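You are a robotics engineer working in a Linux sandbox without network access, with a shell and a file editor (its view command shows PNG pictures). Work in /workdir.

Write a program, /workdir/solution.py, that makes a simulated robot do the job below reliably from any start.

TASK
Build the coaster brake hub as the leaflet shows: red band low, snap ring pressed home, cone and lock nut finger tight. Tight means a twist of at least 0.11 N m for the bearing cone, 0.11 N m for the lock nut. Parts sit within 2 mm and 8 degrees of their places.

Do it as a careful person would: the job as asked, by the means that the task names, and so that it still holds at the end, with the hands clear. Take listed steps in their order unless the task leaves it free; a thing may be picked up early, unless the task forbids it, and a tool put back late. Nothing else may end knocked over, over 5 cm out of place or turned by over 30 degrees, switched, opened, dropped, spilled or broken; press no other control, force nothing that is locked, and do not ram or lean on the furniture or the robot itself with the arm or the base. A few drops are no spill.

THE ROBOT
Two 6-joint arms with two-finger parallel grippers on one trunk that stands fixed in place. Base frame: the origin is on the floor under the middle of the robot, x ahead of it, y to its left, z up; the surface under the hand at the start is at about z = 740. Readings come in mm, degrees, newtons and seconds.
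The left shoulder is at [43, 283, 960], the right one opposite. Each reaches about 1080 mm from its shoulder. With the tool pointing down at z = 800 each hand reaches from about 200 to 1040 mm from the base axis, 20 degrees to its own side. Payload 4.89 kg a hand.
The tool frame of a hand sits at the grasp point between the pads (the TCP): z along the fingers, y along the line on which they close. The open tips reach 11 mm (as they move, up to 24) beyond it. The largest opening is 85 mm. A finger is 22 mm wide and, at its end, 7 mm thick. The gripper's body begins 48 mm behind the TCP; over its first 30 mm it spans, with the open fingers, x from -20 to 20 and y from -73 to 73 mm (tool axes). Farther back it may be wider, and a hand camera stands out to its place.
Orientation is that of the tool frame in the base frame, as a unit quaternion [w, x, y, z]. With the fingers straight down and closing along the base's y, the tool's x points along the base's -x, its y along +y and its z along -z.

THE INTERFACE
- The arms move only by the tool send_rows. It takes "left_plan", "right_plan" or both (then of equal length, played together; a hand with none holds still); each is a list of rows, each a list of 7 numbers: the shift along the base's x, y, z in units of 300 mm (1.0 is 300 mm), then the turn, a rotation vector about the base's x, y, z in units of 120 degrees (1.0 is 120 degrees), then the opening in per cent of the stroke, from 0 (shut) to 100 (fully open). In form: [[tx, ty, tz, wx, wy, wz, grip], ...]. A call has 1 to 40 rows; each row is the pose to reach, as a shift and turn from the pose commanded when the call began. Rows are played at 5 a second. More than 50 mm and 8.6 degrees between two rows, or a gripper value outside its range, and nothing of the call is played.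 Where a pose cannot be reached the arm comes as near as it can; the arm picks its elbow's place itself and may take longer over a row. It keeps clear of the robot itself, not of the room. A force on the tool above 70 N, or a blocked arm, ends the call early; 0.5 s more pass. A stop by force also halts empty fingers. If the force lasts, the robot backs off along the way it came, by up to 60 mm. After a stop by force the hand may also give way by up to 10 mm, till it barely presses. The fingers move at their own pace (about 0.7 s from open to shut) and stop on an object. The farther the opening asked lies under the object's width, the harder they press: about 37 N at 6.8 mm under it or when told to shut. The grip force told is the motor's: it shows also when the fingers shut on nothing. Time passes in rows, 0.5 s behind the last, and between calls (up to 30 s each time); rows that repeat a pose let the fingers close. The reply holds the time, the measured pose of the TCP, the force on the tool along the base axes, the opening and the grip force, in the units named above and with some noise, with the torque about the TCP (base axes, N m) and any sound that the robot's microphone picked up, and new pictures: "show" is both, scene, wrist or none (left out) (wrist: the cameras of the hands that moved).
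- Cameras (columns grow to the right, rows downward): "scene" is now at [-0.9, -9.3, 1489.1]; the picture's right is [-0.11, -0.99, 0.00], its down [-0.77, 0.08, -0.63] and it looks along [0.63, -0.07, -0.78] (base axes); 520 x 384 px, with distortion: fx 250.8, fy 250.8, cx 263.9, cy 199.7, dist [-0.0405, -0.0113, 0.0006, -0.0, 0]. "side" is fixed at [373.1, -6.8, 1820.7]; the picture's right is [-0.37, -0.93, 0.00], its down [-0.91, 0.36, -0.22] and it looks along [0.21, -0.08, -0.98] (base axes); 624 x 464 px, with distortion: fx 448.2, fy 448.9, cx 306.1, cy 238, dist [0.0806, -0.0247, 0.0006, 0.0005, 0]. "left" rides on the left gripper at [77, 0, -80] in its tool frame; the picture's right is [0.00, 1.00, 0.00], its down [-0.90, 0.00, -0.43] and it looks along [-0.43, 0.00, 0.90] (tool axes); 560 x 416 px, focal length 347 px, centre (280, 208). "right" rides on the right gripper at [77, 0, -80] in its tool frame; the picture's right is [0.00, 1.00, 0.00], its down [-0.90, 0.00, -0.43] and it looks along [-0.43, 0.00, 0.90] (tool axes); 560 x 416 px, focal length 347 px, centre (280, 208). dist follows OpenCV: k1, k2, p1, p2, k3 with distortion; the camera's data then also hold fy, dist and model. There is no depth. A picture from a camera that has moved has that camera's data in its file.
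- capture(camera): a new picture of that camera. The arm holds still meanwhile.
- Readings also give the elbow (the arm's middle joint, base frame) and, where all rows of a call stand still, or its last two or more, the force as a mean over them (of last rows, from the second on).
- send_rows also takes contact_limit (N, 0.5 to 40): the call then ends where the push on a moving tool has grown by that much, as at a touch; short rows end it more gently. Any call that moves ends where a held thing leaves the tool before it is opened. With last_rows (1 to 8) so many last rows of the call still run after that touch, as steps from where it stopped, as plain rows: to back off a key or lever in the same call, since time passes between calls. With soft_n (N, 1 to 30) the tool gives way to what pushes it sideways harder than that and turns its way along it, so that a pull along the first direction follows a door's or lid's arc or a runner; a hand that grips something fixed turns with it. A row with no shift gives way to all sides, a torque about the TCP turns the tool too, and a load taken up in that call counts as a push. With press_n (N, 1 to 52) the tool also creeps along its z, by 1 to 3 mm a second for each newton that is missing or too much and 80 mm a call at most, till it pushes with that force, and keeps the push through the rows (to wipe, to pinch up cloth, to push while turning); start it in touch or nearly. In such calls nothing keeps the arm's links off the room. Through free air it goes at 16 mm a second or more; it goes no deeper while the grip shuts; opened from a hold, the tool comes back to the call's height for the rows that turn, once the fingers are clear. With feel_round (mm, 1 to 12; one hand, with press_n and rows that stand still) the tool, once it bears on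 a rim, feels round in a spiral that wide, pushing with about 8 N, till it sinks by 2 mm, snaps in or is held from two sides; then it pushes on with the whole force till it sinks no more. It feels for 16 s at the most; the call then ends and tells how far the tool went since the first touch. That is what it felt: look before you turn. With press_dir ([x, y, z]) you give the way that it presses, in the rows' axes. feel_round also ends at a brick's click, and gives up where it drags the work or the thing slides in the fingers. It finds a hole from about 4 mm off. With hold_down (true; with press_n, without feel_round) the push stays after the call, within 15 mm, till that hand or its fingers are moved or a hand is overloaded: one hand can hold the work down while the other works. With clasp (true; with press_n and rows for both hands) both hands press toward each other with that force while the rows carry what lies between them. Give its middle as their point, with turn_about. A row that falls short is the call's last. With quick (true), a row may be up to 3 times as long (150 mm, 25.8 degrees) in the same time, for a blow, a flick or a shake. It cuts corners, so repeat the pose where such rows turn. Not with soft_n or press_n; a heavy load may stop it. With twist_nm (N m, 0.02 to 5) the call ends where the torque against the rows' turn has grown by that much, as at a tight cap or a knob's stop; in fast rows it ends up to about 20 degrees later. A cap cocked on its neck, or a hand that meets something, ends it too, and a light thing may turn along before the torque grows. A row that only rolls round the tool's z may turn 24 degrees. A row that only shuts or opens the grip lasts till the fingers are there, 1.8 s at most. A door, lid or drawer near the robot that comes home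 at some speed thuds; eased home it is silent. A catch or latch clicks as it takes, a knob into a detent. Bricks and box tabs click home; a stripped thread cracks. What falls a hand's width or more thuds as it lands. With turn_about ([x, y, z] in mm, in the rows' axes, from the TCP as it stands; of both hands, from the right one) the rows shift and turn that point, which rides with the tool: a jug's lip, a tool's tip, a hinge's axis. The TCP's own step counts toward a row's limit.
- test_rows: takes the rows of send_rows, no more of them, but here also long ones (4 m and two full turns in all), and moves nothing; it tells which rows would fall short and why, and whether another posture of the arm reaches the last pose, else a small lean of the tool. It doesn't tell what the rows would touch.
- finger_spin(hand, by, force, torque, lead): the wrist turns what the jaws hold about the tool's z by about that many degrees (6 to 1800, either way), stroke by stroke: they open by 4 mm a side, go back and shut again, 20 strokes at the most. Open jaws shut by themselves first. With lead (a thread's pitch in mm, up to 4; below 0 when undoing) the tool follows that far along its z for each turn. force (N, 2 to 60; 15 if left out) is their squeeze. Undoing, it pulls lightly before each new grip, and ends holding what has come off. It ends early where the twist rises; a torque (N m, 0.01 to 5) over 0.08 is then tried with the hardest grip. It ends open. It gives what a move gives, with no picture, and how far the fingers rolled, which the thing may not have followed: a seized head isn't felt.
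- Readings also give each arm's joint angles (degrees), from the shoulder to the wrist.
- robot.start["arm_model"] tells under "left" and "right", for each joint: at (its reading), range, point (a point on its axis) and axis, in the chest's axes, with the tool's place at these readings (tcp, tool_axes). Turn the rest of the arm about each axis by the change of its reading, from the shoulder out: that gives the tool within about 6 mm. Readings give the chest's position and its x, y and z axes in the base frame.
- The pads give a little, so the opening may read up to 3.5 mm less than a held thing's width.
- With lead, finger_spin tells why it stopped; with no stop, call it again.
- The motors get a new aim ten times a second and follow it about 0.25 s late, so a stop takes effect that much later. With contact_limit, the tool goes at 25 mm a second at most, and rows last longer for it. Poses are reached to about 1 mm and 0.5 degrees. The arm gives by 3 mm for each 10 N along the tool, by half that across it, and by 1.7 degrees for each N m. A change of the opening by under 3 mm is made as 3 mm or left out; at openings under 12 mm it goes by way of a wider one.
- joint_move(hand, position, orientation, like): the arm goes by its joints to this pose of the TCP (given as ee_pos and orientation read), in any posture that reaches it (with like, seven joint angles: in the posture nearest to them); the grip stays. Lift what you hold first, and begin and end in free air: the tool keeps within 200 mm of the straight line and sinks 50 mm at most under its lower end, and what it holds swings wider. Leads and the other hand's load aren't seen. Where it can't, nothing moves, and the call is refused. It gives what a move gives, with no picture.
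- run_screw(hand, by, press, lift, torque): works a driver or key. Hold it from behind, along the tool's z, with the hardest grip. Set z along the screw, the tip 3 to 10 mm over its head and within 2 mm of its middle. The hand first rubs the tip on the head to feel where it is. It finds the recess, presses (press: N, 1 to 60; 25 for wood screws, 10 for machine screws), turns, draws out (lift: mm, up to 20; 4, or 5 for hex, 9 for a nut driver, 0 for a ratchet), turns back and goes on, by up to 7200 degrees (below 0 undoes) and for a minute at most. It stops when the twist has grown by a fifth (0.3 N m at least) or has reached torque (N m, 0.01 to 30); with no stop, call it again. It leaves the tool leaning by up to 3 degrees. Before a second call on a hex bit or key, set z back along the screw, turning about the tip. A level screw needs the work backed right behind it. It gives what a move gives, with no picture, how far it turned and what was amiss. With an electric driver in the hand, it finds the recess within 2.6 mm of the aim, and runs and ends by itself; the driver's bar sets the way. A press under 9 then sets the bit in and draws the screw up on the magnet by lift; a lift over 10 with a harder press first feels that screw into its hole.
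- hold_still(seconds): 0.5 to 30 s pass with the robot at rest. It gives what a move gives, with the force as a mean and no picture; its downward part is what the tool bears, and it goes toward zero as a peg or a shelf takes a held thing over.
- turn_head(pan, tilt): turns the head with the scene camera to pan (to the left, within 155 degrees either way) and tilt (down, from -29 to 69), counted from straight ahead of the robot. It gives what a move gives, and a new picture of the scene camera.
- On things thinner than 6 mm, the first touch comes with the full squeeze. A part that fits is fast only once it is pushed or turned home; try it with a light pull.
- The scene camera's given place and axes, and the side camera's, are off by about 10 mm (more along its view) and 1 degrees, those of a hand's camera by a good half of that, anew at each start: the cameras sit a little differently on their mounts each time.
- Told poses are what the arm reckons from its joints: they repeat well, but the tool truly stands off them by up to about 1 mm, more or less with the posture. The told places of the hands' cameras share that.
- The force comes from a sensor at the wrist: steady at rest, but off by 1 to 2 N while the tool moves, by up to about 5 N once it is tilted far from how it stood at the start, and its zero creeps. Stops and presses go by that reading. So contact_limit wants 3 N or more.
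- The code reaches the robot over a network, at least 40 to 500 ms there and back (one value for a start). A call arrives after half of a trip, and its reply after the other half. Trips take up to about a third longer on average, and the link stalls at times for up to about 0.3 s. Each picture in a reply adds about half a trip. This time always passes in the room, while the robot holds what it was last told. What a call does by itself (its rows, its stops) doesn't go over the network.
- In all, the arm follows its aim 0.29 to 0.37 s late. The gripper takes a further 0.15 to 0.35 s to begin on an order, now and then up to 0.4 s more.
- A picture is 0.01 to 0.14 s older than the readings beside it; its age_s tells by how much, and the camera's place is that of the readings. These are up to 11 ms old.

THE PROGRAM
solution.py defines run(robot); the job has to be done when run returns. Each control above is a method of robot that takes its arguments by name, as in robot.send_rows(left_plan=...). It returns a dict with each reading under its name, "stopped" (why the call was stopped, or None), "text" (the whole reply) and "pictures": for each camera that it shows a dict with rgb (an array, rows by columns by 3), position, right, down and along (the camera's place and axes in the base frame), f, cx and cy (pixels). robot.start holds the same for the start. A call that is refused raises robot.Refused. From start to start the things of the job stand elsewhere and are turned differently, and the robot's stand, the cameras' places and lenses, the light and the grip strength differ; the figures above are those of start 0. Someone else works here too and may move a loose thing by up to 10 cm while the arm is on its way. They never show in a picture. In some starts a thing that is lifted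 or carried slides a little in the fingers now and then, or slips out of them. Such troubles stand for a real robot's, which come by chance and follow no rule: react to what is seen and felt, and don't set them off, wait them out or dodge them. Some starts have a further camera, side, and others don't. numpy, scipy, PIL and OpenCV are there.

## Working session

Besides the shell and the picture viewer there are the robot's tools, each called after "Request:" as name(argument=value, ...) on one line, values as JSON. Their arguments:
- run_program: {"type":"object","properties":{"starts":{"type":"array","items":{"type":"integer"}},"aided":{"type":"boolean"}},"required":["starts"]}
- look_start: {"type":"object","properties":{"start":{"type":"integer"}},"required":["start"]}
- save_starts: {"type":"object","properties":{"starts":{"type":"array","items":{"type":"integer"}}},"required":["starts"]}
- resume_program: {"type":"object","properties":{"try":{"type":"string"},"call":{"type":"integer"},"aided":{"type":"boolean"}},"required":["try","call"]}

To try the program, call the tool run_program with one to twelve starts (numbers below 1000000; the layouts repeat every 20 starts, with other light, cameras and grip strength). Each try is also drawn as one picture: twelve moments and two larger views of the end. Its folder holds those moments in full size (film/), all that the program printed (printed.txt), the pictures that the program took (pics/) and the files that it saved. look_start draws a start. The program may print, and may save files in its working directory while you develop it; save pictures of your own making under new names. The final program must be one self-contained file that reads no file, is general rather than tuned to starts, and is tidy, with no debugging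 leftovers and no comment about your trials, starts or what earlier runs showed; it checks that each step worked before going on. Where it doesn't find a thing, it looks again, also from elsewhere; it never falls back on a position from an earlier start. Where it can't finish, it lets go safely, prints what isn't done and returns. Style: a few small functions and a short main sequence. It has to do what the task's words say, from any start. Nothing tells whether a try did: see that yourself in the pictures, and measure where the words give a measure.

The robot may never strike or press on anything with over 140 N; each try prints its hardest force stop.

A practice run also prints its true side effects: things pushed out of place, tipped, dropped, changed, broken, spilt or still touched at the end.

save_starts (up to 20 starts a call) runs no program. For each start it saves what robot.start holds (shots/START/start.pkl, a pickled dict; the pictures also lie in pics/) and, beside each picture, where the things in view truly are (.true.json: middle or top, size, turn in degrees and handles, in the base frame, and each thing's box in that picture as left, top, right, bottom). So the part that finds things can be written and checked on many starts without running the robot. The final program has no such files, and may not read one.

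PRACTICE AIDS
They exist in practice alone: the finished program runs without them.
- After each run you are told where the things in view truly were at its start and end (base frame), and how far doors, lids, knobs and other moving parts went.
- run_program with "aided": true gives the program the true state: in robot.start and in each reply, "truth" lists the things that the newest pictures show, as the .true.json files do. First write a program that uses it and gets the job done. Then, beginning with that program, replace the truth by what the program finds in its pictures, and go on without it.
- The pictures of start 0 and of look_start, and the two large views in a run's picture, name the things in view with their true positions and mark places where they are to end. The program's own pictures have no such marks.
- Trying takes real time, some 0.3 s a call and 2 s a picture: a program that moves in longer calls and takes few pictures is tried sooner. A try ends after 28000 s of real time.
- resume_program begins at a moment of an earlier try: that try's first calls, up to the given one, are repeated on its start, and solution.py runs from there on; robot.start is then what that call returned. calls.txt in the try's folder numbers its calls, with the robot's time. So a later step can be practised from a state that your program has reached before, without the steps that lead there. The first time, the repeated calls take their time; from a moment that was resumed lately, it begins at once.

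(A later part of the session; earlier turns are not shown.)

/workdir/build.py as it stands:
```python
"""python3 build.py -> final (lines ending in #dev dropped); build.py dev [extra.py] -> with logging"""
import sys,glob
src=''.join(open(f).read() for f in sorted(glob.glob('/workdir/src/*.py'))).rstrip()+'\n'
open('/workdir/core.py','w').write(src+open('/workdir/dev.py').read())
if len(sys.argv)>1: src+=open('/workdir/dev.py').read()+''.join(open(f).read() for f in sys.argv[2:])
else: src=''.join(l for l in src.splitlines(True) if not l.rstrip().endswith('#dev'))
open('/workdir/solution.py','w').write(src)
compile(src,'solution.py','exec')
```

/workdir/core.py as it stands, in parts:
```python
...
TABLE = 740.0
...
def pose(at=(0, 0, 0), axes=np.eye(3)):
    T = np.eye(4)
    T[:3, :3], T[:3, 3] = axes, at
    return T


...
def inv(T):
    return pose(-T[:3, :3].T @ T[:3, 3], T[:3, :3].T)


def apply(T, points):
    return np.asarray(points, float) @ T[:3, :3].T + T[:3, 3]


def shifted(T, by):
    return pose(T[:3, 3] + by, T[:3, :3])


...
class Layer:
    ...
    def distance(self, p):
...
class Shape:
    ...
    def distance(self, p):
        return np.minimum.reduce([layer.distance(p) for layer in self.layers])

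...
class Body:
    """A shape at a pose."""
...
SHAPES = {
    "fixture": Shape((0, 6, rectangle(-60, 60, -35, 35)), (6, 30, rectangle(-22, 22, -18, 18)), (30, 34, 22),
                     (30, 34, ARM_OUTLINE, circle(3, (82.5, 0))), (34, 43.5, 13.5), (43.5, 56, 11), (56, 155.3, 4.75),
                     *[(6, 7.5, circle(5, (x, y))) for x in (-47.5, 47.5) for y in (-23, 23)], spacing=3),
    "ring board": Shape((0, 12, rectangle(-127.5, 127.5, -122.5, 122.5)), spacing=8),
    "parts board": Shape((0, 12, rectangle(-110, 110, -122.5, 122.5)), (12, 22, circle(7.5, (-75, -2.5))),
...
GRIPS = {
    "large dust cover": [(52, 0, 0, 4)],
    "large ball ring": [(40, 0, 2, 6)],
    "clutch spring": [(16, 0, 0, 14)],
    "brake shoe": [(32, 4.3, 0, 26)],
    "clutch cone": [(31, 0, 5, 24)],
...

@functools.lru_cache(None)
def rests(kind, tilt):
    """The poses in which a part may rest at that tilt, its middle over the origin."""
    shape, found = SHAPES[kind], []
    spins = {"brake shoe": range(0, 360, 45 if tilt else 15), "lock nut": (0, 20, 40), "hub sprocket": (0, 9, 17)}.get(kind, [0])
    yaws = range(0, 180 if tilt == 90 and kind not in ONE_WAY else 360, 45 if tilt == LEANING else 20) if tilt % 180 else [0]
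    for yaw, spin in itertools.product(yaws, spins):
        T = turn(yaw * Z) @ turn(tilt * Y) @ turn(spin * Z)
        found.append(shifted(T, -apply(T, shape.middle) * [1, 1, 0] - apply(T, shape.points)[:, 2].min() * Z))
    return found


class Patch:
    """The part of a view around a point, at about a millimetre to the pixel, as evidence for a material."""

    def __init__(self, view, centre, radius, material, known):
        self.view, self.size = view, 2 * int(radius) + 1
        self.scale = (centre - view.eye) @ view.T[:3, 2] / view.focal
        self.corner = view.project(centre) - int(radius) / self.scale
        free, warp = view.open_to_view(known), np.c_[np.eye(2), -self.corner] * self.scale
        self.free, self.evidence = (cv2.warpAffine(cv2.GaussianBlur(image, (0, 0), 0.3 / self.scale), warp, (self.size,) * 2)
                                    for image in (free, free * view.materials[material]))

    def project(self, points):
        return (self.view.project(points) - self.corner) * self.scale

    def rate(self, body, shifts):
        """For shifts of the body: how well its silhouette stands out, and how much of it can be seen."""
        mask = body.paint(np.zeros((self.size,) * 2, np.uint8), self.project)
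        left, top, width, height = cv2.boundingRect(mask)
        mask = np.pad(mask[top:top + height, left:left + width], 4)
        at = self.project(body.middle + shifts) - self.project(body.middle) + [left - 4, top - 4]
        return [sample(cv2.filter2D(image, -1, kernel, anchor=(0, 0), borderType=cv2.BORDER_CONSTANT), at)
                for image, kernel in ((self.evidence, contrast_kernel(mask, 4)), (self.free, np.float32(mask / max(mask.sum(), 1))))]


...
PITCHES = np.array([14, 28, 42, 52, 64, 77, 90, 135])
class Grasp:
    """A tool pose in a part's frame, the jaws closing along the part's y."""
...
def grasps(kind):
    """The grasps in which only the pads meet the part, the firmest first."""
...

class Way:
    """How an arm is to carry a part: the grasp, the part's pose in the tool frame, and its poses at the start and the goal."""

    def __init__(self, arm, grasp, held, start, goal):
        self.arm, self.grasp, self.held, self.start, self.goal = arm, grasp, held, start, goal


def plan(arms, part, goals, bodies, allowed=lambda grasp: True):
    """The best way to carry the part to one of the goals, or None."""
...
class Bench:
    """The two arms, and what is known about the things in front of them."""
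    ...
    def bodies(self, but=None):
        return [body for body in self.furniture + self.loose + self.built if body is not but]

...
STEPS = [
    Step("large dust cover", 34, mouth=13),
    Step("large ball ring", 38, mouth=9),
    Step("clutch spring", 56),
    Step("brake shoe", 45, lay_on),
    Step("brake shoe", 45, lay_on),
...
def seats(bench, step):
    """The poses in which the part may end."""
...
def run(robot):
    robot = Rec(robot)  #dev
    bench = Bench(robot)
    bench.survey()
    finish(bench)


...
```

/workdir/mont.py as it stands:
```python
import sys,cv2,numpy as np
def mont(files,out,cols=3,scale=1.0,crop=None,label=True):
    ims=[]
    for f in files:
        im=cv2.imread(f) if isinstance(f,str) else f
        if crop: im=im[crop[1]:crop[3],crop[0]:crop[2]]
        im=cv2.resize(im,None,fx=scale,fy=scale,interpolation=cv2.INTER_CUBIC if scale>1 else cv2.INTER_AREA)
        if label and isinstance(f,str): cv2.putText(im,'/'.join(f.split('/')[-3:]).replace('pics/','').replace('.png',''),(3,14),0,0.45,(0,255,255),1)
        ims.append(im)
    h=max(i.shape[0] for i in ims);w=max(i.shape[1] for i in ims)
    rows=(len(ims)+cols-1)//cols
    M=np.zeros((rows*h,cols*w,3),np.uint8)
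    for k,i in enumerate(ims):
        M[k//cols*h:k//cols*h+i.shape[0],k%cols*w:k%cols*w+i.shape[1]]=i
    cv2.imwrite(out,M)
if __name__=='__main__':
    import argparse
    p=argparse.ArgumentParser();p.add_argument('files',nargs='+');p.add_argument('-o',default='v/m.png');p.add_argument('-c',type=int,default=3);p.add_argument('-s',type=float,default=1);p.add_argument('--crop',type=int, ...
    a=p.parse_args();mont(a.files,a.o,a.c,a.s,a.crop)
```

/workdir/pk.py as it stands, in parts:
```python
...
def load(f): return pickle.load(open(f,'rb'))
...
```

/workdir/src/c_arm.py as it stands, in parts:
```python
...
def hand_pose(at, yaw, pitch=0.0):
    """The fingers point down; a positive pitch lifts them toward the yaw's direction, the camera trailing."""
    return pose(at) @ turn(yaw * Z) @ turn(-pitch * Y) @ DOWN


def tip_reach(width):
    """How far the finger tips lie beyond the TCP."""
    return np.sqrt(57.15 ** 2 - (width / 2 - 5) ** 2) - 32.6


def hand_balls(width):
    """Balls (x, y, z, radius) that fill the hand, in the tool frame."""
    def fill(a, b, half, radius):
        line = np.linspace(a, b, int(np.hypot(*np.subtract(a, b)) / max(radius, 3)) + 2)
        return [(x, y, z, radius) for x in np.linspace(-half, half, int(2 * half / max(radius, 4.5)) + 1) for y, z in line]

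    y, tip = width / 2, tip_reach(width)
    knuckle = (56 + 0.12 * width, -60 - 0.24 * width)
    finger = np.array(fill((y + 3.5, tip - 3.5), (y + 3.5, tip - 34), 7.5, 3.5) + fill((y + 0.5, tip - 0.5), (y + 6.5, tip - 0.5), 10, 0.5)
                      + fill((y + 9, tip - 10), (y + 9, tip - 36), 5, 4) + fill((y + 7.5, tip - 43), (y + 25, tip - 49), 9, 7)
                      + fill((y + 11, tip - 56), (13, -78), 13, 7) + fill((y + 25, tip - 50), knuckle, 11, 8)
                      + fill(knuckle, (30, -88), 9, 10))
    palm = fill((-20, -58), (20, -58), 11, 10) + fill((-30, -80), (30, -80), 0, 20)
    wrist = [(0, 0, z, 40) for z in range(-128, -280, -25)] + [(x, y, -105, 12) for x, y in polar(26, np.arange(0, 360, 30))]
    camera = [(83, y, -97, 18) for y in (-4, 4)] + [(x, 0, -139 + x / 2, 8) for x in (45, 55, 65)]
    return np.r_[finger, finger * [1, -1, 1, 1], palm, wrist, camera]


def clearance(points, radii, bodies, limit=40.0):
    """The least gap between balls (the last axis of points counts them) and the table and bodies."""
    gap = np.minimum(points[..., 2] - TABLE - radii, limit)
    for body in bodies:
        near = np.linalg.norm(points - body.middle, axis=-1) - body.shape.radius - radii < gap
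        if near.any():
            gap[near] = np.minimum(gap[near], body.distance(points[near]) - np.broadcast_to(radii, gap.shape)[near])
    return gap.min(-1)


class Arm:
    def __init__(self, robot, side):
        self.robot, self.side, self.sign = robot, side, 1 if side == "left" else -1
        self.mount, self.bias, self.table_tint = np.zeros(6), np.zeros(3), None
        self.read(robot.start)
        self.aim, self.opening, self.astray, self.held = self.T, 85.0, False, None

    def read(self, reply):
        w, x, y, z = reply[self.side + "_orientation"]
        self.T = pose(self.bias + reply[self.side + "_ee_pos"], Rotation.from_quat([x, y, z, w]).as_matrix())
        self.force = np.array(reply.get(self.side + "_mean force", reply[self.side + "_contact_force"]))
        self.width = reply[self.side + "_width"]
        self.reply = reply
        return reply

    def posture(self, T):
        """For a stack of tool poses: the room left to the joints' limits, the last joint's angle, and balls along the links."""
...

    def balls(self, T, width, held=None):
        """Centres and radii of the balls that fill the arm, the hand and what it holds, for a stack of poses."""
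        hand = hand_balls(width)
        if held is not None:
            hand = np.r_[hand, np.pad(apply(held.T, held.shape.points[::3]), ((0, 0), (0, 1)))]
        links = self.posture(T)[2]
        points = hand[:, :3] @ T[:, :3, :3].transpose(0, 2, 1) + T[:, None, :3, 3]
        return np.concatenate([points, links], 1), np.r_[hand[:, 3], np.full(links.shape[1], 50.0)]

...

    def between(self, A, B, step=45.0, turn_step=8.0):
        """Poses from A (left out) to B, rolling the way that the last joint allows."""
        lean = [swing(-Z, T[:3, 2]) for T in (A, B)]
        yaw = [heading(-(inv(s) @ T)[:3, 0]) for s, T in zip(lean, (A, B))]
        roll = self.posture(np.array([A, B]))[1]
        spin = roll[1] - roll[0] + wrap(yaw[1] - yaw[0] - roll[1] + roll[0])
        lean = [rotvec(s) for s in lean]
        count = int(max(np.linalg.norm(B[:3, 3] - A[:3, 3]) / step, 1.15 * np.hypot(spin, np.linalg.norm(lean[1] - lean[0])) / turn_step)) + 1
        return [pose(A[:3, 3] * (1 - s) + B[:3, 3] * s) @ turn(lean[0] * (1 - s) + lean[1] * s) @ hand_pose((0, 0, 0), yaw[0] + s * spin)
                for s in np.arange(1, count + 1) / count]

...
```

```bash
cd /workdir && ls /tmp/world*.pkl | wc -l; python3 build.py dev && cat > t15.py <<'E'
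from off import *
import cProfile,pstats,sys
class R0: start=pickle.load(open('shots/0/start.pkl','rb'))
s=20
B=Bench(R0); W=[Body(*b) for b in pickle.load(open(f'/tmp/world{s}.pkl','rb'))]; B.furniture,B.loose,B.fixture=W[:4],W[4:],W[2]
for k in GRIPS:
    t=time.time(); g=grasps(k); print(k,len(g),'%.1f'%(time.time()-t),[(int(x.pitch),x.side,round(x.merit,2)) for x in g[:4]])
def go():
  for step in STEPS[:4]:
    part=max([p for p in B.loose if p.kind==step.kind],key=lambda p:p.T[2,2]); screwed=step.put is screw_down; t=time.time()
    goals=[shifted(x,step.above*Z) for x in seats(B,step)]
    way=plan(B.arms,part,goals,B.bodies(part),lambda g:g.pitch==g.side==0 if screwed else abs(g.pitch)<45)
    print(step.kind,way.grasp.pitch,time.time()-t)
    part.T=way.goal;B.loose.remove(part); B.built.append(part)
cProfile.run('go()','/tmp/prof')
pstats.Stats('/tmp/prof').sort_stats('cumtime').print_stats(14)
print(len(hand_balls(50)))
E
python3 t15.py
```

```text
20
large dust cover 1190 0.4 [(0, 0, np.float64(1.98)), (0, 0, np.float64(1.98)), (0, 4, np.float64(1.98)), (0, 4, np.float64(1.98))]
large ball ring 1190 0.5 [(0, 0, np.float64(1.98)), (0, 0, np.float64(1.98)), (0, 4, np.float64(1.98)), (0, 4, np.float64(1.98))]
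clutch spring 1190 0.5 [(0, 0, np.float64(1.96)), (0, 4, np.float64(1.96)), (0, -4, np.float64(1.96)), (0, 0, np.float64(1.95))]
brake shoe 2380 0.7 [(0, 0, np.float64(1.99)), (0, 0, np.float64(1.99)), (0, 4, np.float64(1.99)), (0, 4, np.float64(1.99))]
clutch cone 1190 0.6 [(0, 0, np.float64(1.98)), (0, 4, np.float64(1.98)), (0, -4, np.float64(1.98)), (0, 0, np.float64(1.98))]
hub shell 474 1.7 [(0, 0, np.float64(1.82)), (0, 4, np.float64(1.82)), (0, -4, np.float64(1.82)), (0, 0, np.float64(1.78))]
driver 286 0.8 [(0, 0, np.float64(1.82)), (0, 4, np.float64(1.82)), (0, -4, np.float64(1.82)), (0, 0, np.float64(1.78))]
small dust cover 595 0.4 [(0, 0, np.float64(1.98)), (0, 4, np.float64(1.98)), (0, -4, np.float64(1.98)), (0, 0, np.float64(1.98))]
hub sprocket 595 0.4 [(0, 0, np.float64(1.98)), (0, 4, np.float64(1.98)), (0, -4, np.float64(1.98)), (0, 0, np.float64(1.98))]
snap ring 1190 0.6 [(0, 0, np.float64(1.98)), (0, 0, np.float64(1.98)), (0, 4, np.float64(1.98)), (0, 4, np.float64(1.98))]
small ball ring 1190 0.7 [(0, 0, np.float64(1.98)), (0, 0, np.float64(1.98)), (0, 4, np.float64(1.98)), (0, 4, np.float64(1.98))]
bearing cone 1190 0.5 [(0, 0, np.float64(1.96)), (0, 4, np.float64(1.96)), (0, -4, np.float64(1.96)), (0, 0, np.float64(1.95))]
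lock nut 1190 0.5 [(0, 0, np.float64(1.98)), (0, 4, np.float64(1.98)), (0, -4, np.float64(1.98)), (0, 0, np.float64(1.96))]
large dust cover -28 15.47704005241394
large ball ring -28 34.19750761985779
clutch spring -28 11.930700302124023
brake shoe -14 3.6819820404052734
Mon Dec 28 19:21:53 2026    /tmp/prof

         14568948 function calls in 65.288 seconds

   Ordered by: cumulative time
   List reduced from 135 to 14 due to restriction <14>

   ncalls  tottime  percall  cumtime  percall filename:lineno(function)
        1    0.000    0.000   65.288   65.288 {built-in method builtins.exec}
        1    0.000    0.000   65.287   65.287 <string>:1(<module>)
        1    0.000    0.000   65.287   65.287 /workdir/t15.py:8(go)
        4    0.118    0.029   65.284   16.321 /workdir/core.py:935(plan)
     3720    0.378    0.000   65.100    0.018 /workdir/core.py:915(rate)
     6380    0.357    0.000   62.038    0.010 /workdir/core.py:367(room)
     6355    9.297    0.001   48.048    0.008 /workdir/core.py:308(clearance)
    21257    0.050    0.000   18.283    0.001 /workdir/core.py:162(distance)
   553532   17.792    0.000   17.792    0.000 {method 'reduce' of 'numpy.ufunc' objects}
    21257    0.160    0.000   17.051    0.001 /workdir/core.py:134(distance)
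    86160   14.715    0.000   16.276    0.000 /workdir/core.py:97(distance)
    16455    2.101    0.000    9.651    0.001 /workdir/core.py:333(posture)
     6355    0.731    0.000    9.420    0.001 /workdir/core.py:358(balls)


365
```

```bash
cd /workdir && python3 - <<'E'
import re
def sub(f,a,b):
    s=open(f).read(); assert s.count(a)==1,(f,a,s.count(a)); open(f,'w').write(s.replace(a,b))
open('ed.py','w').write('''def sub(f,a,b):
    f='/workdir/src/'+f+'.py'; s=open(f).read(); assert s.count(a)==1,(f,a,s.count(a)); open(f,'w').write(s.replace(a,b))
def between(f,a,b,new):
    f='/workdir/src/'+f+'.py'; s=open(f).read(); i=s.index(a); j=s.index(b,i+1) if b else len(s); open(f,'w').write(s[:i]+new+s[j:])
''')
from ed import *
between('c_arm','def clearance(','class Arm:','''def clearance(points, radii, bodies, limit):
    """Per row of balls, their least gap to the table and the bodies, up to the limit."""
    bottom = points[..., 2] - radii
    gap = np.minimum(bottom.min(1) - TABLE, limit)
    for body in bodies:
        middle = body.middle
        row, ball = np.nonzero(bottom - middle[2] - abs(body.T[2, :3]) @ (body.shape.high - body.shape.middle) < gap[:, None])
        near = np.linalg.norm(points[row, ball] - middle, axis=1) - body.shape.radius - radii[ball] < gap[row]
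        if near.any():
            np.minimum.at(gap, row[near], body.distance(points[row[near], ball[near]]) - radii[ball[near]])
    return gap


''')
sub('c_arm','def hand_balls(width):','@functools.lru_cache(200)\ndef hand_balls(width):')
between('c_arm','    def balls(self','    def between(','''    def room(self, poses, bodies, width=None, held=None, limit=20.0):
        """The clearance of arm, hand and held part at each tool pose; far below zero where the arm cannot take it."""
        T, hand = np.array(poses).reshape(-1, 4, 4), hand_balls(self.opening if width is None else width)
        if held is not None:
            hand = np.r_[hand, np.pad(apply(held.T, held.shape.points[::3]), ((0, 0), (0, 1)))]
        joints, _, links = self.posture(T)
        camera = T[:, :3, :3] @ [83, 0, -97] + T[:, :3, 3]
        fine = (joints > 0) & (np.linalg.norm(links[:, :13] - camera[:, None], axis=-1).min(1) > 90)
        points = np.concatenate([hand[:, :3] @ T[fine, :3, :3].transpose(0, 2, 1) + T[fine, None, :3, 3], links[fine]], 1)
        gaps = np.full(len(T), -99.0)
        gaps[fine] = clearance(points, np.r_[hand[:, 3], np.full(links.shape[1], 50.0)], bodies, limit)
        return gaps

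''')
sub('b_kit','"brake shoe": [(32, 4.3, 0, 26)],','"brake shoe": [(32, 4.3, 0, 26), (31, 6.3, 0, 26)],')
between('f_plan','@functools.lru_cache(None)\ndef grasps','class Way:','''@functools.lru_cache(None)
def grasps(kind):
    """The grasps in which only the pads meet the part, the firmest first."""
    found = []
    for (width, x, low, high), pitch, side in itertools.product(GRIPS[kind], np.r_[0, PITCHES, -PITCHES], (0, 4, -4, 7.5, -7.5)):
        tip, hand = tip_reach(width), hand_balls(width + 3)
        for z, yaw in itertools.product({high - 1.5, (low + high) / 2 if high - low > 7 else high - 1.5}, (0, 180) if x else (0,)):
            firmest = 0
            for depth in (1.5, 2.5, 3.5, 5, 7, 10, 14):
                T = hand_pose((x, 0, z), yaw, pitch) @ pose((side, 0, depth - tip))
                line = apply(inv(T), np.linspace((x, 0, low), (x, 0, high), 40))
                margin = np.minimum(11 - abs(line[:, 0]), tip - line[:, 2])
                covered = np.mean(margin > 0.8) * (high - low)
                firm = min(covered / min(high - low, 12), 1) + min(margin.max(), 4.5) / 4.5
                if covered > 1.9 and firm > firmest + 0.03 and (SHAPES[kind].distance(apply(T, hand[:, :3])) - hand[:, 3]).min() > 0.7:
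                    found.append(Grasp(T, width, pitch, side, firm - abs(pitch) / 45 - 0.3 * (pitch > 0) - 0.005 * depth))
                    firmest = firm
    return sorted(found, key=lambda grasp: -grasp.merit)


def rate(arm, poses, bodies, width, enough):
    """Up to 2 for tool poses with enough room, also on the way up, and an easy posture; far below zero for impossible ones."""
    skew = abs(poses[:, 2, 1])
    room = np.where((skew < min(skew.min() + 0.03, 0.3)) & (poses[:, 2, 2] < -0.15), float(enough), 0)
    for height in (0, 15, 45):
        fine = room > 0.3
        if not fine.any():
            return np.full(len(poses), -99.0)
        room[fine] = np.minimum(room[fine], arm.room(pose(height * Z) @ poses[fine], bodies, width, limit=enough))
    joints, roll, _ = arm.posture(poses)
    ease = np.minimum(joints, 30) / 60 + 0.5 - abs(roll) / 500 - np.maximum(-arm.sign * poses[:, 1, 3], 0) / 800
    return np.where(room > 0.3, room / enough + ease - 8 * skew, -99)


''')
E
python3 build.py dev && python3 t15.py | cut -c1-150
```

```text
large dust cover 305 0.1 [(0, 0, np.float64(1.98)), (0, 4, np.float64(1.98)), (0, -4, np.float64(1.98)), (0, 7.5, np.float64(1.76))]
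large ball ring 305 0.1 [(0, 0, np.float64(1.98)), (0, 4, np.float64(1.98)), (0, -4, np.float64(1.98)), (0, 7.5, np.float64(1.76))]
clutch spring 766 0.2 [(0, 0, np.float64(1.96)), (0, 4, np.float64(1.96)), (0, -4, np.float64(1.96)), (0, 0, np.float64(1.93))]
brake shoe 2432 0.6 [(0, 0, np.float64(1.99)), (0, 0, np.float64(1.99)), (0, 4, np.float64(1.99)), (0, 4, np.float64(1.99))]
clutch cone 682 0.2 [(0, 0, np.float64(1.98)), (0, 4, np.float64(1.98)), (0, -4, np.float64(1.98)), (0, 0, np.float64(1.93))]
hub shell 326 0.9 [(0, 0, np.float64(1.82)), (0, 4, np.float64(1.82)), (0, -4, np.float64(1.82)), (0, 0, np.float64(1.78))]
driver 242 0.4 [(0, 0, np.float64(1.82)), (0, 4, np.float64(1.82)), (0, -4, np.float64(1.82)), (0, 0, np.float64(1.78))]
small dust cover 299 0.1 [(0, 0, np.float64(1.98)), (0, 4, np.float64(1.98)), (0, -4, np.float64(1.98)), (0, 0, np.float64(1.88))]
hub sprocket 299 0.1 [(0, 0, np.float64(1.98)), (0, 4, np.float64(1.98)), (0, -4, np.float64(1.98)), (0, 0, np.float64(1.88))]
snap ring 305 0.1 [(0, 0, np.float64(1.98)), (0, 4, np.float64(1.98)), (0, -4, np.float64(1.98)), (0, 0, np.float64(1.78))]
small ball ring 305 0.1 [(0, 0, np.float64(1.98)), (0, 4, np.float64(1.98)), (0, -4, np.float64(1.98)), (0, 0, np.float64(1.78))]
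bearing cone 750 0.1 [(0, 0, np.float64(1.96)), (0, 4, np.float64(1.96)), (0, -4, np.float64(1.96)), (0, 0, np.float64(1.93))]
lock nut 686 0.1 [(0, 0, np.float64(1.98)), (0, 4, np.float64(1.98)), (0, -4, np.float64(1.98)), (0, 0, np.float64(1.95))]
large dust cover -28 1.4901835918426514
large ball ring -28 3.3901121616363525
clutch spring -28 5.99379301071167
brake shoe -14 1.2101943492889404
Mon Dec 28 19:23:17 2026    /tmp/prof

         2828452 function calls in 12.085 seconds

   Ordered by: cumulative time
   List reduced from 112 to 14 due to restriction <14>

   ncalls  tottime  percall  cumtime  percall filename:lineno(function)
        1    0.000    0.000   12.085   12.085 {built-in method builtins.exec}
        1    0.000    0.000   12.085   12.085 <string>:1(<module>)
        1    0.000    0.000   12.084   12.084 /workdir/t15.py:8(go)
        4    0.044    0.011   12.081    3.020 /workdir/core.py:935(plan)
     1347    0.103    0.000   12.016    0.009 /workdir/core.py:914(rate)
     2393    0.355    0.000   11.545    0.005 /workdir/core.py:362(room)
     2393    2.464    0.001    9.642    0.004 /workdir/core.py:309(clearance)
     2729    0.008    0.000    4.401    0.002 /workdir/core.py:162(distance)
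     2729    0.033    0.000    4.237    0.002 /workdir/core.py:134(distance)
    21839    3.697    0.000    4.070    0.000 /workdir/core.py:97(distance)
     2916    0.382    0.000    1.728    0.001 /workdir/core.py:337(posture)
   136453    1.467    0.000    1.467    0.000 {method 'reduce' of 'numpy.ufunc' objects}


365
```

Request:
run_program(starts=[3,11], aided=true)

```text
start 3: the program crashed; ended at 991 s after 468 calls; force stops 0; side effects: coaster balls small is still touched; picture: runs/023_start3/film.png
truly, at the start (base frame, mm): large dust cover middle [605.0, 62.0, 764.0], turned -60.0 degrees; large ball ring middle [561.0, 141.0, 765.0], turned -60.0 degrees; clutch spring middle [711.0, -42.0, 747.0], turned 33.0 degrees; brake shoe middle [678.0, -336.0, 765.0], turned 91.0 degrees; brake shoe middle [511.0, -462.0, 753.0], turned 164.0 degrees; clutch cone middle [453.0, -372.0, 752.0], turned 4.0 degrees; hub shell middle [646.0, -77.0, 775.0], turned -49.0 degrees; large ball ring middle [711.0, 220.0, 765.0], turned -60.0 degrees; driver middle [548.0, -214.0, 772.0], turned -28.0 degrees; small dust cover middle [597.0, 259.0, 763.0], turned -60.0 degrees; hub sprocket middle [688.0, 109.0, 765.0], turned -60.0 degrees; small ball ring middle [639.0, 185.0, 764.0], turned -60.0 degrees; snap ring middle [519.0, 214.0, 764.0], turned -60.0 degrees; bearing cone middle [452.0, -284.0, 745.0], turned -15.0 degrees; lock nut middle [563.0, -382.0, 762.0], turned -85.0 degrees; hub parts board middle [644.0, -309.0, 754.0], turned -85.0 degrees
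truly, at the end (base frame, mm): large dust cover middle [550.0, -110.0, 776.0], turned -90.0 degrees; large ball ring middle [550.0, -110.0, 781.0], turned -76.0 degrees; clutch spring middle [550.0, -110.0, 803.0], turned 48.0 degrees; brake shoe middle [541.0, -111.0, 798.0], turned 91.0 degrees; brake shoe middle [559.0, -110.0, 798.0], turned -91.0 degrees; clutch cone middle [550.0, -110.0, 819.0], turned 34.0 degrees; hub shell middle [551.0, -111.0, 813.0], turned -61.0 degrees; large ball ring middle [550.0, -111.0, 847.0], turned -92.0 degrees; driver middle [550.0, -111.0, 844.0], turned -19.0 degrees; small dust cover middle [551.0, -111.0, 855.0], turned -88.0 degrees; hub sprocket middle [551.0, -111.0, 858.0], turned -20.0 degrees; small ball ring middle [550.0, -112.0, 866.0], turned -75.0 degrees; snap ring middle [550.0, -111.0, 861.0], turned -77.0 degrees; bearing cone middle [452.0, -284.0, 745.0], turned -15.0 degrees; lock nut middle [563.0, -382.0, 762.0], turned -85.0 degrees; hub parts board middle [644.0, -309.0, 754.0], turned -85.0 degrees
 0 0 [ 550.6  -111.07  861.5 ]
[421]   hover 0.65 [1.   0.65] [ 0.03 -0.46  0.  ]
[423]    sink  0.1 [ 0.7  0.  -0.6]
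[424]   grip 42.0 [-0.74 -0.03  0.15] [ 0.52 -0.07 -0.17]
[427]   in hand 0.56 (0.56) [0.19 0.   0.82] [ 0.   -0.02  0.  ] width 42.0
[427]   axle 0.58 [-0.88  0.23  0.  ]
[429]    sink  0.4 [ 0.3  0.1 -0.3]
[429]    settle 0 [-0.05 -0.34  5.38]
[430]    sink the force on the tool changed by as much 1.0 [ 0.   0.2 -0.3]
[435]    settle 0 [-0.13 -0.21  2.32]
[436]    sink  1.3 [ 0.3 -0.2  1.7]
[437]    press 15 [-0.33 -0.51 -1.18] [-2.09  1.92 13.55] 37.5 False
[438]    press 30 [-0.13 -0.81 -1.38] [-5.28  4.71 28.56] 35.6 False
[439]    press 42 [-0.63 -0.31 -2.58] [-9.44  7.37 40.68] 36.1 True
[446]   seated 0.48 [ 0.34  0.04 -0.02] [-1.6   0.75  0.38] [([550.0, -111.0, 861.0], -77.0, 0, [860.0, 863.0])]
[446] STEP 12 small ball ring t=872
[450]   inspect 1.38 [639.51 184.25 764.5 ] [ 0.28 -0.29  0.  ] tilt 0.0 yaw -60 ['1.05/17', '1.01/0', '1.00/18', '0.95/0']
[450]   plan left pitch 0 side 7.5 held [-7.5   0.   26.18] yaws -15 -30 tilts 0 0 [ 550.6  -111.07  862.7 ]
[453]   hover 0.60 [1.   0.64] [ 0.04 -0.03  0.  ]
[455]    sink  -0.3 [ 0.5  0.3 -0.3]
[456]   grip 22.7 [ 0.15 -0.37 -0.27] [ 0.42  0.11 -0.13]
[459]   in hand 0.56 (0.56) [0.48 0.24 0.27] [ 0.    0.07 -0.  ] width 22.7
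[459]   axle 0.69 [-0.67  0.47  0.  ]
[461]    sink  -0.5 [ 0.5 -0.1 -0.7]
[467]    settle 5 [-0.51 -0.5   4.34]
[468]    sink  1.4 [0.8 0.1 1.5]
Trouble: the small ball ring does not go down
Traceback (most recent call last):
  File "solution.py", line 1386, in finish
    install(bench, step)
    ~~~~~~~^^^^^^^^^^^^^
  File "solution.py", line 1356, in install
    step.put(bench, way, step, seat)
    ~~~~~~~~^^^^^^^^^^^^^^^^^^^^^^^^
  File "solution.py", line 1232, in drop_in
    raise Failed("the %s does not go down" % step.kind)
<run_path>.Failed: the small ball ring does not go down

During handling of the above exception, another exception occurred:

Traceback (most recent call last):
  File "solution.py", line 1377, in run
    finish(bench)
    ~~~~~~^^^^^^^
  File "solution.py", line 1390, in finish
    recover(bench)
    ~~~~~~~^^^^^^^
  File "solution.py", line 1367, in recover
    raise Failed("giving up")
<run_path>.Failed: giving up

start 11: the program crashed; ended at 764 s after 326 calls; force stops 0; side effects: coaster balls1 is still touched; picture: runs/023_start11/film.png
truly, at the start (base frame, mm): large dust cover middle [551.0, 9.0, 764.0], turned -63.0 degrees; large ball ring middle [510.0, 90.0, 765.0], turned -63.0 degrees; clutch spring middle [571.0, -486.0, 759.0], turned -80.0 degrees; brake shoe middle [485.0, -114.0, 753.0], turned 95.0 degrees; brake shoe middle [485.0, -441.0, 753.0], turned -3.0 degrees; clutch cone middle [537.0, -161.0, 752.0], turned -16.0 degrees; hub shell middle [784.0, -142.0, 775.0], turned 146.0 degrees; large ball ring middle [663.0, 163.0, 765.0], turned -63.0 degrees; driver middle [752.0, -219.0, 760.0], turned -171.0 degrees; small dust cover middle [551.0, 206.0, 763.0], turned -63.0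 degrees; hub sprocket middle [635.0, 53.0, 765.0], turned -63.0 degrees; small ball ring middle [590.0, 131.0, 764.0], turned -63.0 degrees; snap ring middle [471.0, 165.0, 764.0], turned -63.0 degrees; bearing cone middle [570.0, -352.0, 757.0], turned 9.0 degrees; lock nut middle [535.0, -455.0, 762.0], turned -110.0 degrees; ring board middle [584.0, 125.0, 753.0], turned -63.0 degrees
truly, at the end (base frame, mm): large dust cover middle [600.0, -160.0, 776.0], turned -31.0 degrees; large ball ring middle [600.0, -159.0, 781.0], turned -88.0 degrees; brake shoe middle [610.0, -159.0, 798.0], turned -84.0 degrees; brake shoe middle [591.0, -160.0, 798.0], turned 90.0 degrees; clutch cone middle [600.0, -160.0, 819.0], turned -105.0 degrees; hub shell middle [600.0, -159.0, 813.0], turned 145.0 degrees; large ball ring middle [599.0, -160.0, 851.0], turned -90.0 degrees; driver middle [752.0, -219.0, 760.0], turned -171.0 degrees; small dust cover middle [551.0, 206.0, 763.0], turned -63.0 degrees; hub sprocket middle [635.0, 53.0, 765.0], turned -63.0 degrees; small ball ring middle [590.0, 131.0, 764.0], turned -63.0 degrees; snap ring middle [471.0, 165.0, 764.0], turned -63.0 degrees; bearing cone middle [570.0, -352.0, 757.0], turned 9.0 degrees; lock nut middle [535.0, -455.0, 762.0], turned -110.0 degrees; hub parts board middle [640.0, -425.0, 754.0], turned -110.0 degrees; ring board middle [584.0, 125.0, 753.0], turned -63.0 degrees
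-0.06  0.  ] tilt 0.0 yaw 1 ['1.38/0', '1.34/179', '1.02/0', '1.02/8']
[271]   plan right pitch 0 side 0 held [ 0.    0.   82.97] yaws 16 15 tilts 0 0 [ 599.65 -158.84  778.  ]
[274]   hover 0.64 [0.94 0.9 ] [-0.14  0.02  0.  ]
[276]    sink  -0.3 [ 0.2 -0.4  0.8]
[277]   grip 46.8 [ 0.27 -0.15 -0.26] [-0.3  -0.64  2.23]
[280]   in hand 0.49 (0.49) [ 0.54 -0.08  0.02] [-0.02  0.47 -0.  ] width 46.8
[280]   axle 0.00 [0. 0. 0.]
[281]    settle 0 [  0.26   0.23 119.68]
[282]    sink  0.4 [-0.5 -0.4 -2.2]
[288]    settle 5 [ 0.56  0.03 32.98]
[289]    sink  the force on the tool changed by as muc 8.2 [-0.5 -0.1 -2. ]
[290]    feel  it sank and bears again, or is held from two side [ 0.46 -0.37  1.08] [-0.64 -0.16  0.78]
[299]   seated 0.70 [0.25 0.57 0.6 ] [ 0.2  -0.09 -0.37] [([600.0, -159.0, 813.0], 145.0, 0, [778.0, 848.0])]
[299] STEP 7 large ball ring t=698
[305]   inspect 1.45 [663.03 163.77 765.  ] [0.34 0.16 0.  ] tilt 0.0 yaw -63 ['1.26/6', '1.13/15', '1.07/2', '1.06/17']
[305]   plan right pitch 0 side 7.5 held [-7.5  -0.   25.55] yaws 42 15 tilts 0 0 [ 599.65 -158.84  846.5 ]
[309]   hover 0.56 [1.   0.73] [0.24 0.31 0.  ]
[311]    sink  0.2 [-0.2  0.2  0.3]
[312]   grip 40.0 [ 0.37 -0.79  0.16] [-0.2   0.25  0.82]
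[315]   in hand 0.65 (0.65) [ 0.5  -0.06 -0.27] [-0.02 -0.54 -0.  ] width 40.0
[315]   axle 0.74 [-0.47 -0.06  0.  ]
[317]    sink  0.0 [-0.3  0.3  0.6]
[323]    settle 5 [-0.06 -0.34  5.01]
[324]    sink  1.5 [-0.6 -0.3  2.7]
Trouble: the large ball ring does not go down
Traceback (most recent call last):
  File "solution.py", line 1386, in finish
    install(bench, step)
    ~~~~~~~^^^^^^^^^^^^^
  File "solution.py", line 1356, in install
    step.put(bench, way, step, seat)
    ~~~~~~~~^^^^^^^^^^^^^^^^^^^^^^^^
  File "solution.py", line 1232, in drop_in
    raise Failed("the %s does not go down" % step.kind)
<run_path>.Failed: the large ball ring does not go down

During handling of the above exception, another exception occurred:

Traceback (most recent call last):
  File "solution.py", line 1377, in run
    finish(bench)
    ~~~~~~^^^^^^^
  File "solution.py", line 1390, in finish
    recover(bench)
    ~~~~~~~^^^^^^^
  File "solution.py", line 1367, in recover
    raise Failed("giving up")
<run_path>.Failed: giving up
```

```bash
cd /workdir; cut -c1-200 runs/023_start3/printed.txt | head -190
```

```text
[44]   seat hub sprocket [6.77 0.71]
[44]   seat large dust cover [5.68 0.76]
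[44]   seat small dust cover [5.82 0.81]
[44]   seat large ball ring [7.   0.67]
[44]   seat large ball ring [7.   0.65]
[44]   seat small ball ring [7.   0.54]
[44]   seat snap ring [6.74 0.45]
[44]   seat lock nut [2.78 0.6 ]
[44]   found hub shell 1.34 [646.55 -78.33 775.  ] tilt 0
[44]   found driver 1.34 [ 548.49 -215.27  772.  ] tilt 0
[44]   found brake shoe 1.52 [ 678.08 -336.76  765.  ] tilt 0
[44]   found brake shoe 1.45 [ 511.32 -462.81  753.  ] tilt 0
[44]   found clutch cone 1.47 [ 453.16 -372.85  752.  ] tilt 0
[44]   found bearing cone 1.50 [ 452.15 -284.67  745.5 ] tilt 0
[44]   found clutch spring 1.21 [711.65 -43.2  747.  ] tilt 0
[54] right 0 [-0.6  -0.03 -7.91 -0.1   0.37 -0.01]
[54]   fixture 0.57 [ 550.67 -111.04  738.97] bias [-0.07 -0.03  1.03]
[65] left 0 [-4.04  5.13  2.93 -0.3   0.31  0.33]
[65]   fixture 0.55 [ 550.53 -110.69  740.89] bias [ 0.07 -0.38 -0.89]
[65] STEP 0 large dust cover t=140
[69]   inspect 1.50 [606.07  61.39 763.98] [ 0.36 -0.39 -0.02] tilt 4.3 yaw -60 ['1.49/4', '1.49/0', '1.43/3', '1.14/1']
[69]   plan left pitch -28 side 4 held [-5.17  0.   19.26] yaws -30 -60 tilts 32 28 [ 550.6  -111.07  774.  ]
[72]   hover 0.71 [1.   0.86] [-0.08  0.05  0.  ]
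[74]    sink  -0.6 [-0.3 -0.1 -1. ]
[75]   grip 51.5 [ 0.59  0.5  -0.62] [-0.41 -0.2  -0.78]
[78]   in hand 0.69 (0.69) [-0.17  0.02  0.72] [ 0.   -0.26 -0.  ] width 51.5
[78]   axle 0.69 [-0.37 -0.07  0.  ]
[85]    settle 5 [ -0.41   0.39 123.98]
[86]    sink  -0.1 [-0.6 -0.5 -0.1]
[91]    settle 5 [ 0.29 -0.11 12.88]
[92]    sink  1.0 [-0.2 -0.2  1.7]
[100]   seated 0.69 [-0.25 -0.54 -1.11] [-0.4   0.09  0.09] [([550.0, -110.0, 776.0], -90.0, 0, [774.0, 778.0])]
[100] STEP 1 large ball ring t=140
[104]   inspect 1.49 [561.41 139.63 765.  ] [ 0.33 -0.27  0.  ] tilt 0.0 yaw -59 ['1.20/11', '1.09/1', '1.08/14', '1.07/0']
[104]   plan left pitch -28 side 7.5 held [-9.61 -0.   24.02] yaws -14 -30 tilts 28 28 [ 550.6  -111.07  778.  ]
[107]   hover 0.63 [1.   0.79] [-0.09  0.14  0.  ]
[109]    sink  0.1 [ 0.6 -0.8 -1. ]
[110]   grip 39.5 [0.15 0.43 0.09] [ 0.22 -0.42 -0.98]
[113]   in hand 0.47 (0.47) [ 0.44 -0.07  0.23] [-0.01 -0.01 -0.  ] width 39.5
[113]   axle 0.75 [-0.86  0.2   0.  ]
[120]    settle 5 [  0.64   0.76 119.81]
[121]    sink  0.5 [-0.7 -0.4 -1. ]
[127]    settle 5 [-0.06 -0.64  9.21]
[128]    sink  1.1 [-1.1  0.3  2.4]
[136]   seated 0.40 [ 2.04 -0.59 -1.23] [ 0.21  1.78 -0.12] [([551.0, -110.0, 781.0], -76.0, 0, [778.0, 784.0]), ([711.0, 220.0, 765.0], -60.0, 0, [762.0, 768.0])]
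[136] STEP 2 clutch spring t=140
[141]   inspect 1.36 [711.32 -43.21 747.  ] [-0.33 -0.01  0.  ] tilt 0.0 yaw 0 ['1.35/0', '1.13/6', '1.13/6', '0.98/12']
[141]   plan right pitch -28 side 7.5 held [-10.79   0.    28.15] yaws 0 15 tilts 28 28 [ 550.6  -111.07  796.  ]
[144]   hover 0.79 [1.   0.53] [-0.08  0.05  0.  ]
[146]    sink  0.2 [-0.2 -1.   1.8]
[147]   grip 15.7 [0.08 0.42 0.21] [-0.17 -0.81  2.  ]
[150]   in hand 0.62 (0.62) [ 0.24 -0.18 -0.07] [-0.    0.22 -0.  ] width 15.7
[150]   axle 0.78 [-0.16 -0.12  0.  ]
[151]    settle 0 [ -0.05  -0.25 102.36]
[152]    sink  1.5 [-1.7 -1.5  8. ]
[160]   seated 0.69 [0.24 0.32 1.13] [ 0.66 -0.64  0.08] [([550.0, -110.0, 803.0], 48.0, 0, [796.0, 810.0])]
[160] STEP 3 brake shoe t=362
[164]   inspect 1.58 [ 678.04 -336.84  765.  ] [-0.04 -0.07  0.  ] tilt 0.0 yaw -179 ['1.58/0', '1.58/0', '1.58/0', '1.22/0']
[164]   plan right pitch 14 side 4 held [-5.03  0.   35.64] yaws 1 -0 tilts 14 14 [ 550.6  -111.07  785.  ]
[167]   hover 0.65 [1.   0.87] [-0.25  0.01  0.  ]
[169]    sink  -0.4 [ 0.3 -0.5  0.3]
[170]   grip 31.6 [ 0.05  0.6  -0.43] [ 0.14 -0.27  0.33]
[173]   in hand 0.62 (0.62) [-0.1   0.11  0.03] [-0.02 -0.5  -0.  ] width 31.6
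[173]   axle 0.68 [-0.2 -0.1  0. ]
[181]    settle 5 [ 0.08  0.56 13.88]
[182]    sink  -0.3 [ 0.   0.  -0.1]
[183]    in False [0.88 0.16 1.38] [-3.1  0.3  0. ]
[184]    sink  1.9 [-4.6 -0.3  2.6]
[192]   seated 0.57 [ 0.84 -0.15 -1.06] [1.14 2.34 1.2 ] [([541.0, -111.0, 798.0], 91.0, 0, [785.0, 811.0]), ([511.0, -462.0, 753.0], 164.0, 0, [740.0, 766.0])]
[192] STEP 4 brake shoe t=423
[196]   inspect 1.41 [ 511.43 -463.24  753.  ] [ 0.11 -0.43  0.  ] tilt 0.0 yaw -106 ['1.41/0', '1.41/0', '1.24/4', '1.04/1']
[196]   plan right pitch -14 side -4 held [ 6.97  0.   36.22] yaws -106 -0 tilts 14 14 [ 550.6  -111.07  785.  ]
[199]   hover 0.62 [1.   0.66] [-0.27 -0.1   0.  ]
[201]    sink  0.2 [ 0.4 -0.5  0.3]
[202]   grip 31.6 [-0.02 -0.24  0.17] [ 0.51 -0.41  0.62]
[205]   in hand 0.63 (0.63) [-0.48  0.02  0.52] [ 0.01 -1.77 -0.01] width 31.6
[205]   axle 0.63 [-0.31 -0.23  0.  ]
[208]    settle 1 [-0.33  0.09 13.57]
[209]    sink  -0.2 [-0.9 -0.7  1. ]
[210]    in True [-0.83  0.29  2.17] [ 0.  -0.6  0.8]
[211]    sink  1.3 [-1.1 -0.6  4.1]
[220]   seated 0.59 [-0.72 -0.22 -0.84] [ 2.33 -1.07  0.55] [([541.0, -111.0, 798.0], 91.0, 0, [785.0, 811.0]), ([559.0, -110.0, 798.0], -91.0, 0, [785.0, 811.0])]
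[220] STEP 5 clutch cone t=481
[224]   inspect 1.57 [ 453.13 -373.24  752.  ] [-0.04 -0.39  0.  ] tilt 0.0 yaw -0 ['1.57/0', '1.21/0', '1.15/1', '1.14/179']
[224]   plan right pitch -28 side 0 held [-6.81 -0.   32.88] yaws -15 15 tilts 28 28 [ 550.6  -111.07  807.  ]
[227]   hover 0.66 [1.   0.75] [-0.13  0.31  0.  ]
[229]    sink  -0.0 [-0.6 -0.7  2. ]
[230]   grip 30.8 [ 0.02  0.45 -0.  ] [-0.35 -0.63  2.08]
[233]   in hand 0.72 (0.72) [ 0.18 -0.07 -0.02] [-0.01 -0.41 -0.01] width 30.8
[233]   axle 0.82 [-0.59 -0.33  0.  ]
[234]    settle 0 [ 0.14 -0.05 91.07]
[235]    sink  0.7 [-0.8 -1.   0.9]
[235]    settle 0 [ 0.14 -0.05  7.67]
[236]    sink  0.6 [-1.1 -0.6  4.9]
[244]   seated 0.72 [ 0.05 -0.25 -0.71] [ 0.28  0.57 -0.03] [([550.0, -110.0, 819.0], 34.0, 0, [807.0, 831.0])]
[244] STEP 6 hub shell t=532
[244]   pinch right 1.8846569529669015 6
[247]    sink  -0.1 [-0.7  0.4  0.4]
[250]    settle 3 [0.33 0.05 0.02]
[251]   pinched 31.6 [-2.35  0.49  0.64]
[257]   inspect 1.33 [646.55 -78.34 775.  ] [-0.   -0.01  0.  ] tilt 0.0 yaw -4 ['1.33/0', '1.29/179', '0.98/0', '0.93/13']
[257]   plan right pitch 0 side 0 held [ 0.    0.   82.97] yaws 26 15 tilts 0 0 [ 550.6  -111.07  778.  ]
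[260]   hover 0.63 [1.   0.85] [-0.38 -0.18  0.  ]
[262]    sink  -0.7 [ 0.1 -0.4  0.6]
[263]   grip 46.8 [ 0.46 -0.11 -0.75] [-0.23 -0.14  0.99]
[267]   in hand 0.49 (0.49) [ 0.6  -0.19  0.45] [-0.04  0.5  -0.  ] width 46.8
[267]   axle 0.00 [0. 0. 0.]
[274]    settle 5 [ -0.13  -0.64 120.34]
[275]    sink  -0.8 [-0.2 -0.1 -1.8]
[281]    settle 5 [-0.03  0.26 32.94]
[282]    sink  1.8 [-0.7  0.7  3.1]
[290]   seated 0.71 [ 0.41 -0.71  0.41] [-0.01  0.15 -0.52] [([551.0, -111.0, 813.0], -61.0, 0, [778.0, 848.0])]
[290] STEP 7 large ball ring t=624
[295]   inspect 1.38 [711.55 219.62 765.  ] [ 0.37 -0.26  0.  ] tilt 0.0 yaw -58 ['1.18/11', '1.04/18', '1.01/18', '1.00/0']
[295]   plan left pitch 0 side 7.5 held [-7.5  -0.   25.55] yaws 2 -30 tilts 0 0 [ 550.6  -111.07  846.5 ]
[298]   hover 0.57 [1.   0.76] [ 0.07 -0.1   0.  ]
[300]    sink  0.3 [ 0.1 -0.2 -0.5]
[301]   grip 39.5 [-0.25  0.03  0.27] [ 0.05 -0.26 -0.31]
[304]   in hand 0.65 (0.65) [0.29 0.01 0.06] [-0.01 -0.08 -0.  ] width 39.5
[304]   axle 0.53 [-0.64  0.03  0.  ]
[306]    sink  0.0 [-0.2  0.  -0.8]
[306]    settle 0 [-0.17  0.02  5.03]
[307]    sink  0.6 [-0.1  0.4 -0.8]
[315]   seated 0.49 [-0.18 -0.12  0.57] [-1.74  0.89 -0.72] [([550.0, -110.0, 781.0], -76.0, 0, [778.0, 784.0]), ([550.0, -111.0, 847.0], -93.0, 0, [844.0, 850.0])]
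[315] STEP 8 driver t=630
[320]   inspect 1.42 [ 548.63 -215.35  772.  ] [ 0.14 -0.08  0.  ] tilt 0.0 yaw -8 ['1.42/0', '1.36/3', '1.30/4', '1.03/1']
[320]   plan right pitch 0 side 0 held [ 0.    0.   53.78] yaws 7 15 tilts 0 0 [ 550.6  -111.07  823.5 ]
[323]   hover 0.51 [1.   0.86] [ 0.23 -0.06  0.  ]
[325]    sink  0.2 [-0.4 -0.1  0.6]
[326]   grip 33.9 [ 0.37 -0.42  0.15] [-0.41  0.17  0.94]
[329]   in hand 0.59 (0.59) [0.   0.22 0.86] [ 0.02  0.45 -0.  ] width 33.9
[329]   axle 0.57 [-0.61 -0.18  0.  ]
[337]    settle 5 [-0.7   0.51 74.84]
[338]    sink  0.3 [ 0.1 -0.1 -0.2]
[346]    spins [0.63 0.63 0.63 0.63 0.63 0.61 0.63 0.61 0.63 0.66 0.71 0.65] [ -0.  10.  20.  28.  39.  50.  60.  70.  80.  89. 101. 111.]
[347]   seated 0.71 [-0.17 -0.95  0.38] [-0.87  0.01  0.  ] [([550.0, -111.0, 844.0], -19.0, 0, [823.0, 864.0])]
[347] STEP 9 small dust cover t=744
[352]   inspect 1.41 [597.69 258.27 763.5 ] [ 0.63 -0.1   0.  ] tilt 0.0 yaw -63 ['1.32/3', '1.07/0', '1.05/1', '1.04/2']
[352]   plan left pitch 0 side 4 held [-4.   0.  19.3] yaws -3 -30 tilts 0 0 [ 550.6  -111.07  853.  ]
[355]   hover 0.54 [1.  0.8] [-0.85 -0.38  0.  ]
[357]    sink  -0.4 [ 0.4 -0.3 -0.5]
[358]   grip 48.7 [-0.09  0.33 -0.39] [ 0.31 -0.1  -0.21]
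[361]   in hand 0.51 (0.48) [-1.02 -0.    1.37] [-0.01  0.55  0.  ] width 48.7
[361]   axle 0.68 [-0.8   0.19  0.  ]
[364]    settle 2 [-0.12 -0.29 44.79]
[365]    sink  0.4 [ 0.5  0.1 -0.6]
[371]    settle 5 [-0.12  0.51 13.29]
[372]    sink  0.5 [0.4 0.3 0.8]
[380]   seated 0.63 [-0.25 -0.1  -0.42] [-0.49 -1.52  0.06] [([550.0, -110.0, 855.0], -87.0, 0, [853.0, 856.0])]
[380] STEP 10 hub sprocket t=751
[384]   inspect 1.53 [688.44 108.55 765.5 ] [ 0.2  -0.34  0.  ] tilt 0.0 yaw -60 ['1.17/0', '1.05/1', '1.04/1', '1.03/1']
[384]    spins [0.67 0.61 0.61 0.61 0.61 0.63 0.6  0.6  0.6  0.63 0.62 0.61 0.6  0.6 ] [ -60.  -35.   -9.   17.   43.   68.   94.  120.  145.  171. -163. -137. -112.  -86.]
[384]   plan right pitch 0 side 4 held [-4.   -0.   16.55] yaws 17 58 tilts 0 0 [ 550.6  -111.07  856.  ]
[388]   hover 0.70 [1.   0.75] [ 0.12 -0.5   0.  ]
[390]    sink  -0.2 [0.2 0.5 0.2]
[391]   grip 61.6 [ 0.83  0.09 -0.15] [0.04 0.29 0.68]
[394]   in hand 0.62 (0.62) [-0.1  -0.03 -0.35] [ 0.08 -0.3   0.02] width 61.6
[394]   axle 0.85 [-0.35 -0.45  0.  ]
[395]    settle 0 [ 0.12 -0.14 42.96]
[396]    sink  -0.3 [0.2 0.7 0.2]
[402]    settle 5 [-0.78 -0.04  9.36]
[403]    sink  1.8 [-0.4 -0.1  5.4]
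[411]   seated 0.62 [-0.68 -0.4   0.84] [-0.2   0.11 -0.66] [([549.0, -110.0, 858.0], -20.0, 0, [856.0, 859.0])]
[411] STEP 11 snap ring t=867
[417]   inspect 1.25 [518.36 214.21 763.75] [-0.55  0.48  0.  ] tilt 0.0 yaw -58 ['1.11/10', '0.99/19', '0.97/8', '0.96/13']
[417]   plan left pitch 0 side 4 held [-4.   -0.   20.76] yaws -13 -30 tilts 0 0 [ 550.6  -111.07  861.5 ]
[421]   hover 0.65 [1.   0.65] [ 0.03 -0.46  0.  ]
[423]    sink  0.1 [ 0.7  0.  -0.6]
[424]   grip 42.0 [-0.74 -0.03  0.15] [ 0.52 -0.07 -0.17]
[427]   in hand 0.56 (0.56) [0.19 0.   0.82] [ 0.   -0.02  0.  ] width 42.0
[427]   axle 0.58 [-0.88  0.23  0.  ]
[429]    sink  0.4 [ 0.3  0.1 -0.3]
[429]    settle 0 [-0.05 -0.34  5.38]
[430]    sink the force on the tool changed by as much 1.0 [ 0.   0.2 -0.3]
[435]    settle 0 [-0.13 -0.21  2.32]
[436]    sink  1.3 [ 0.3 -0.2  1.7]
[437]    press 15 [-0.33 -0.51 -1.18] [-2.09  1.92 13.55] 37.5 False
[438]    press 30 [-0.13 -0.81 -1.38] [-5.28  4.71 28.56] 35.6 False
[439]    press 42 [-0.63 -0.31 -2.58] [-9.44  7.37 40.68] 36.1 True
[446]   seated 0.48 [ 0.34  0.04 -0.02] [-1.6   0.75  0.38] [([550.0, -111.0, 861.0], -77.0, 0, [860.0, 863.0])]
[446] STEP 12 small ball ring t=872
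[450]   inspect 1.38 [639.51 184.25 764.5 ] [ 0.28 -0.29  0.  ] tilt 0.0 yaw -60 ['1.05/17', '1.01/0', '1.00/18', '0.95/0']
[450]   plan left pitch 0 side 7.5 held [-7.5   0.   26.18] yaws -15 -30 tilts 0 0 [ 550.6  -111.07  862.7 ]
[453]   hover 0.60 [1.   0.64] [ 0.04 -0.03  0.  ]
[455]    sink  -0.3 [ 0.5  0.3 -0.3]
[456]   grip 22.7 [ 0.15 -0.37 -0.27] [ 0.42  0.11 -0.13]
[459]   in hand 0.56 (0.56) [0.48 0.24 0.27] [ 0.    0.07 -0.  ] width 22.7
[459]   axle 0.69 [-0.67  0.47  0.  ]
[461]    sink  -0.5 [ 0.5 -0.1 -0.7]
[467]    settle 5 [-0.51 -0.5   4.34]
```

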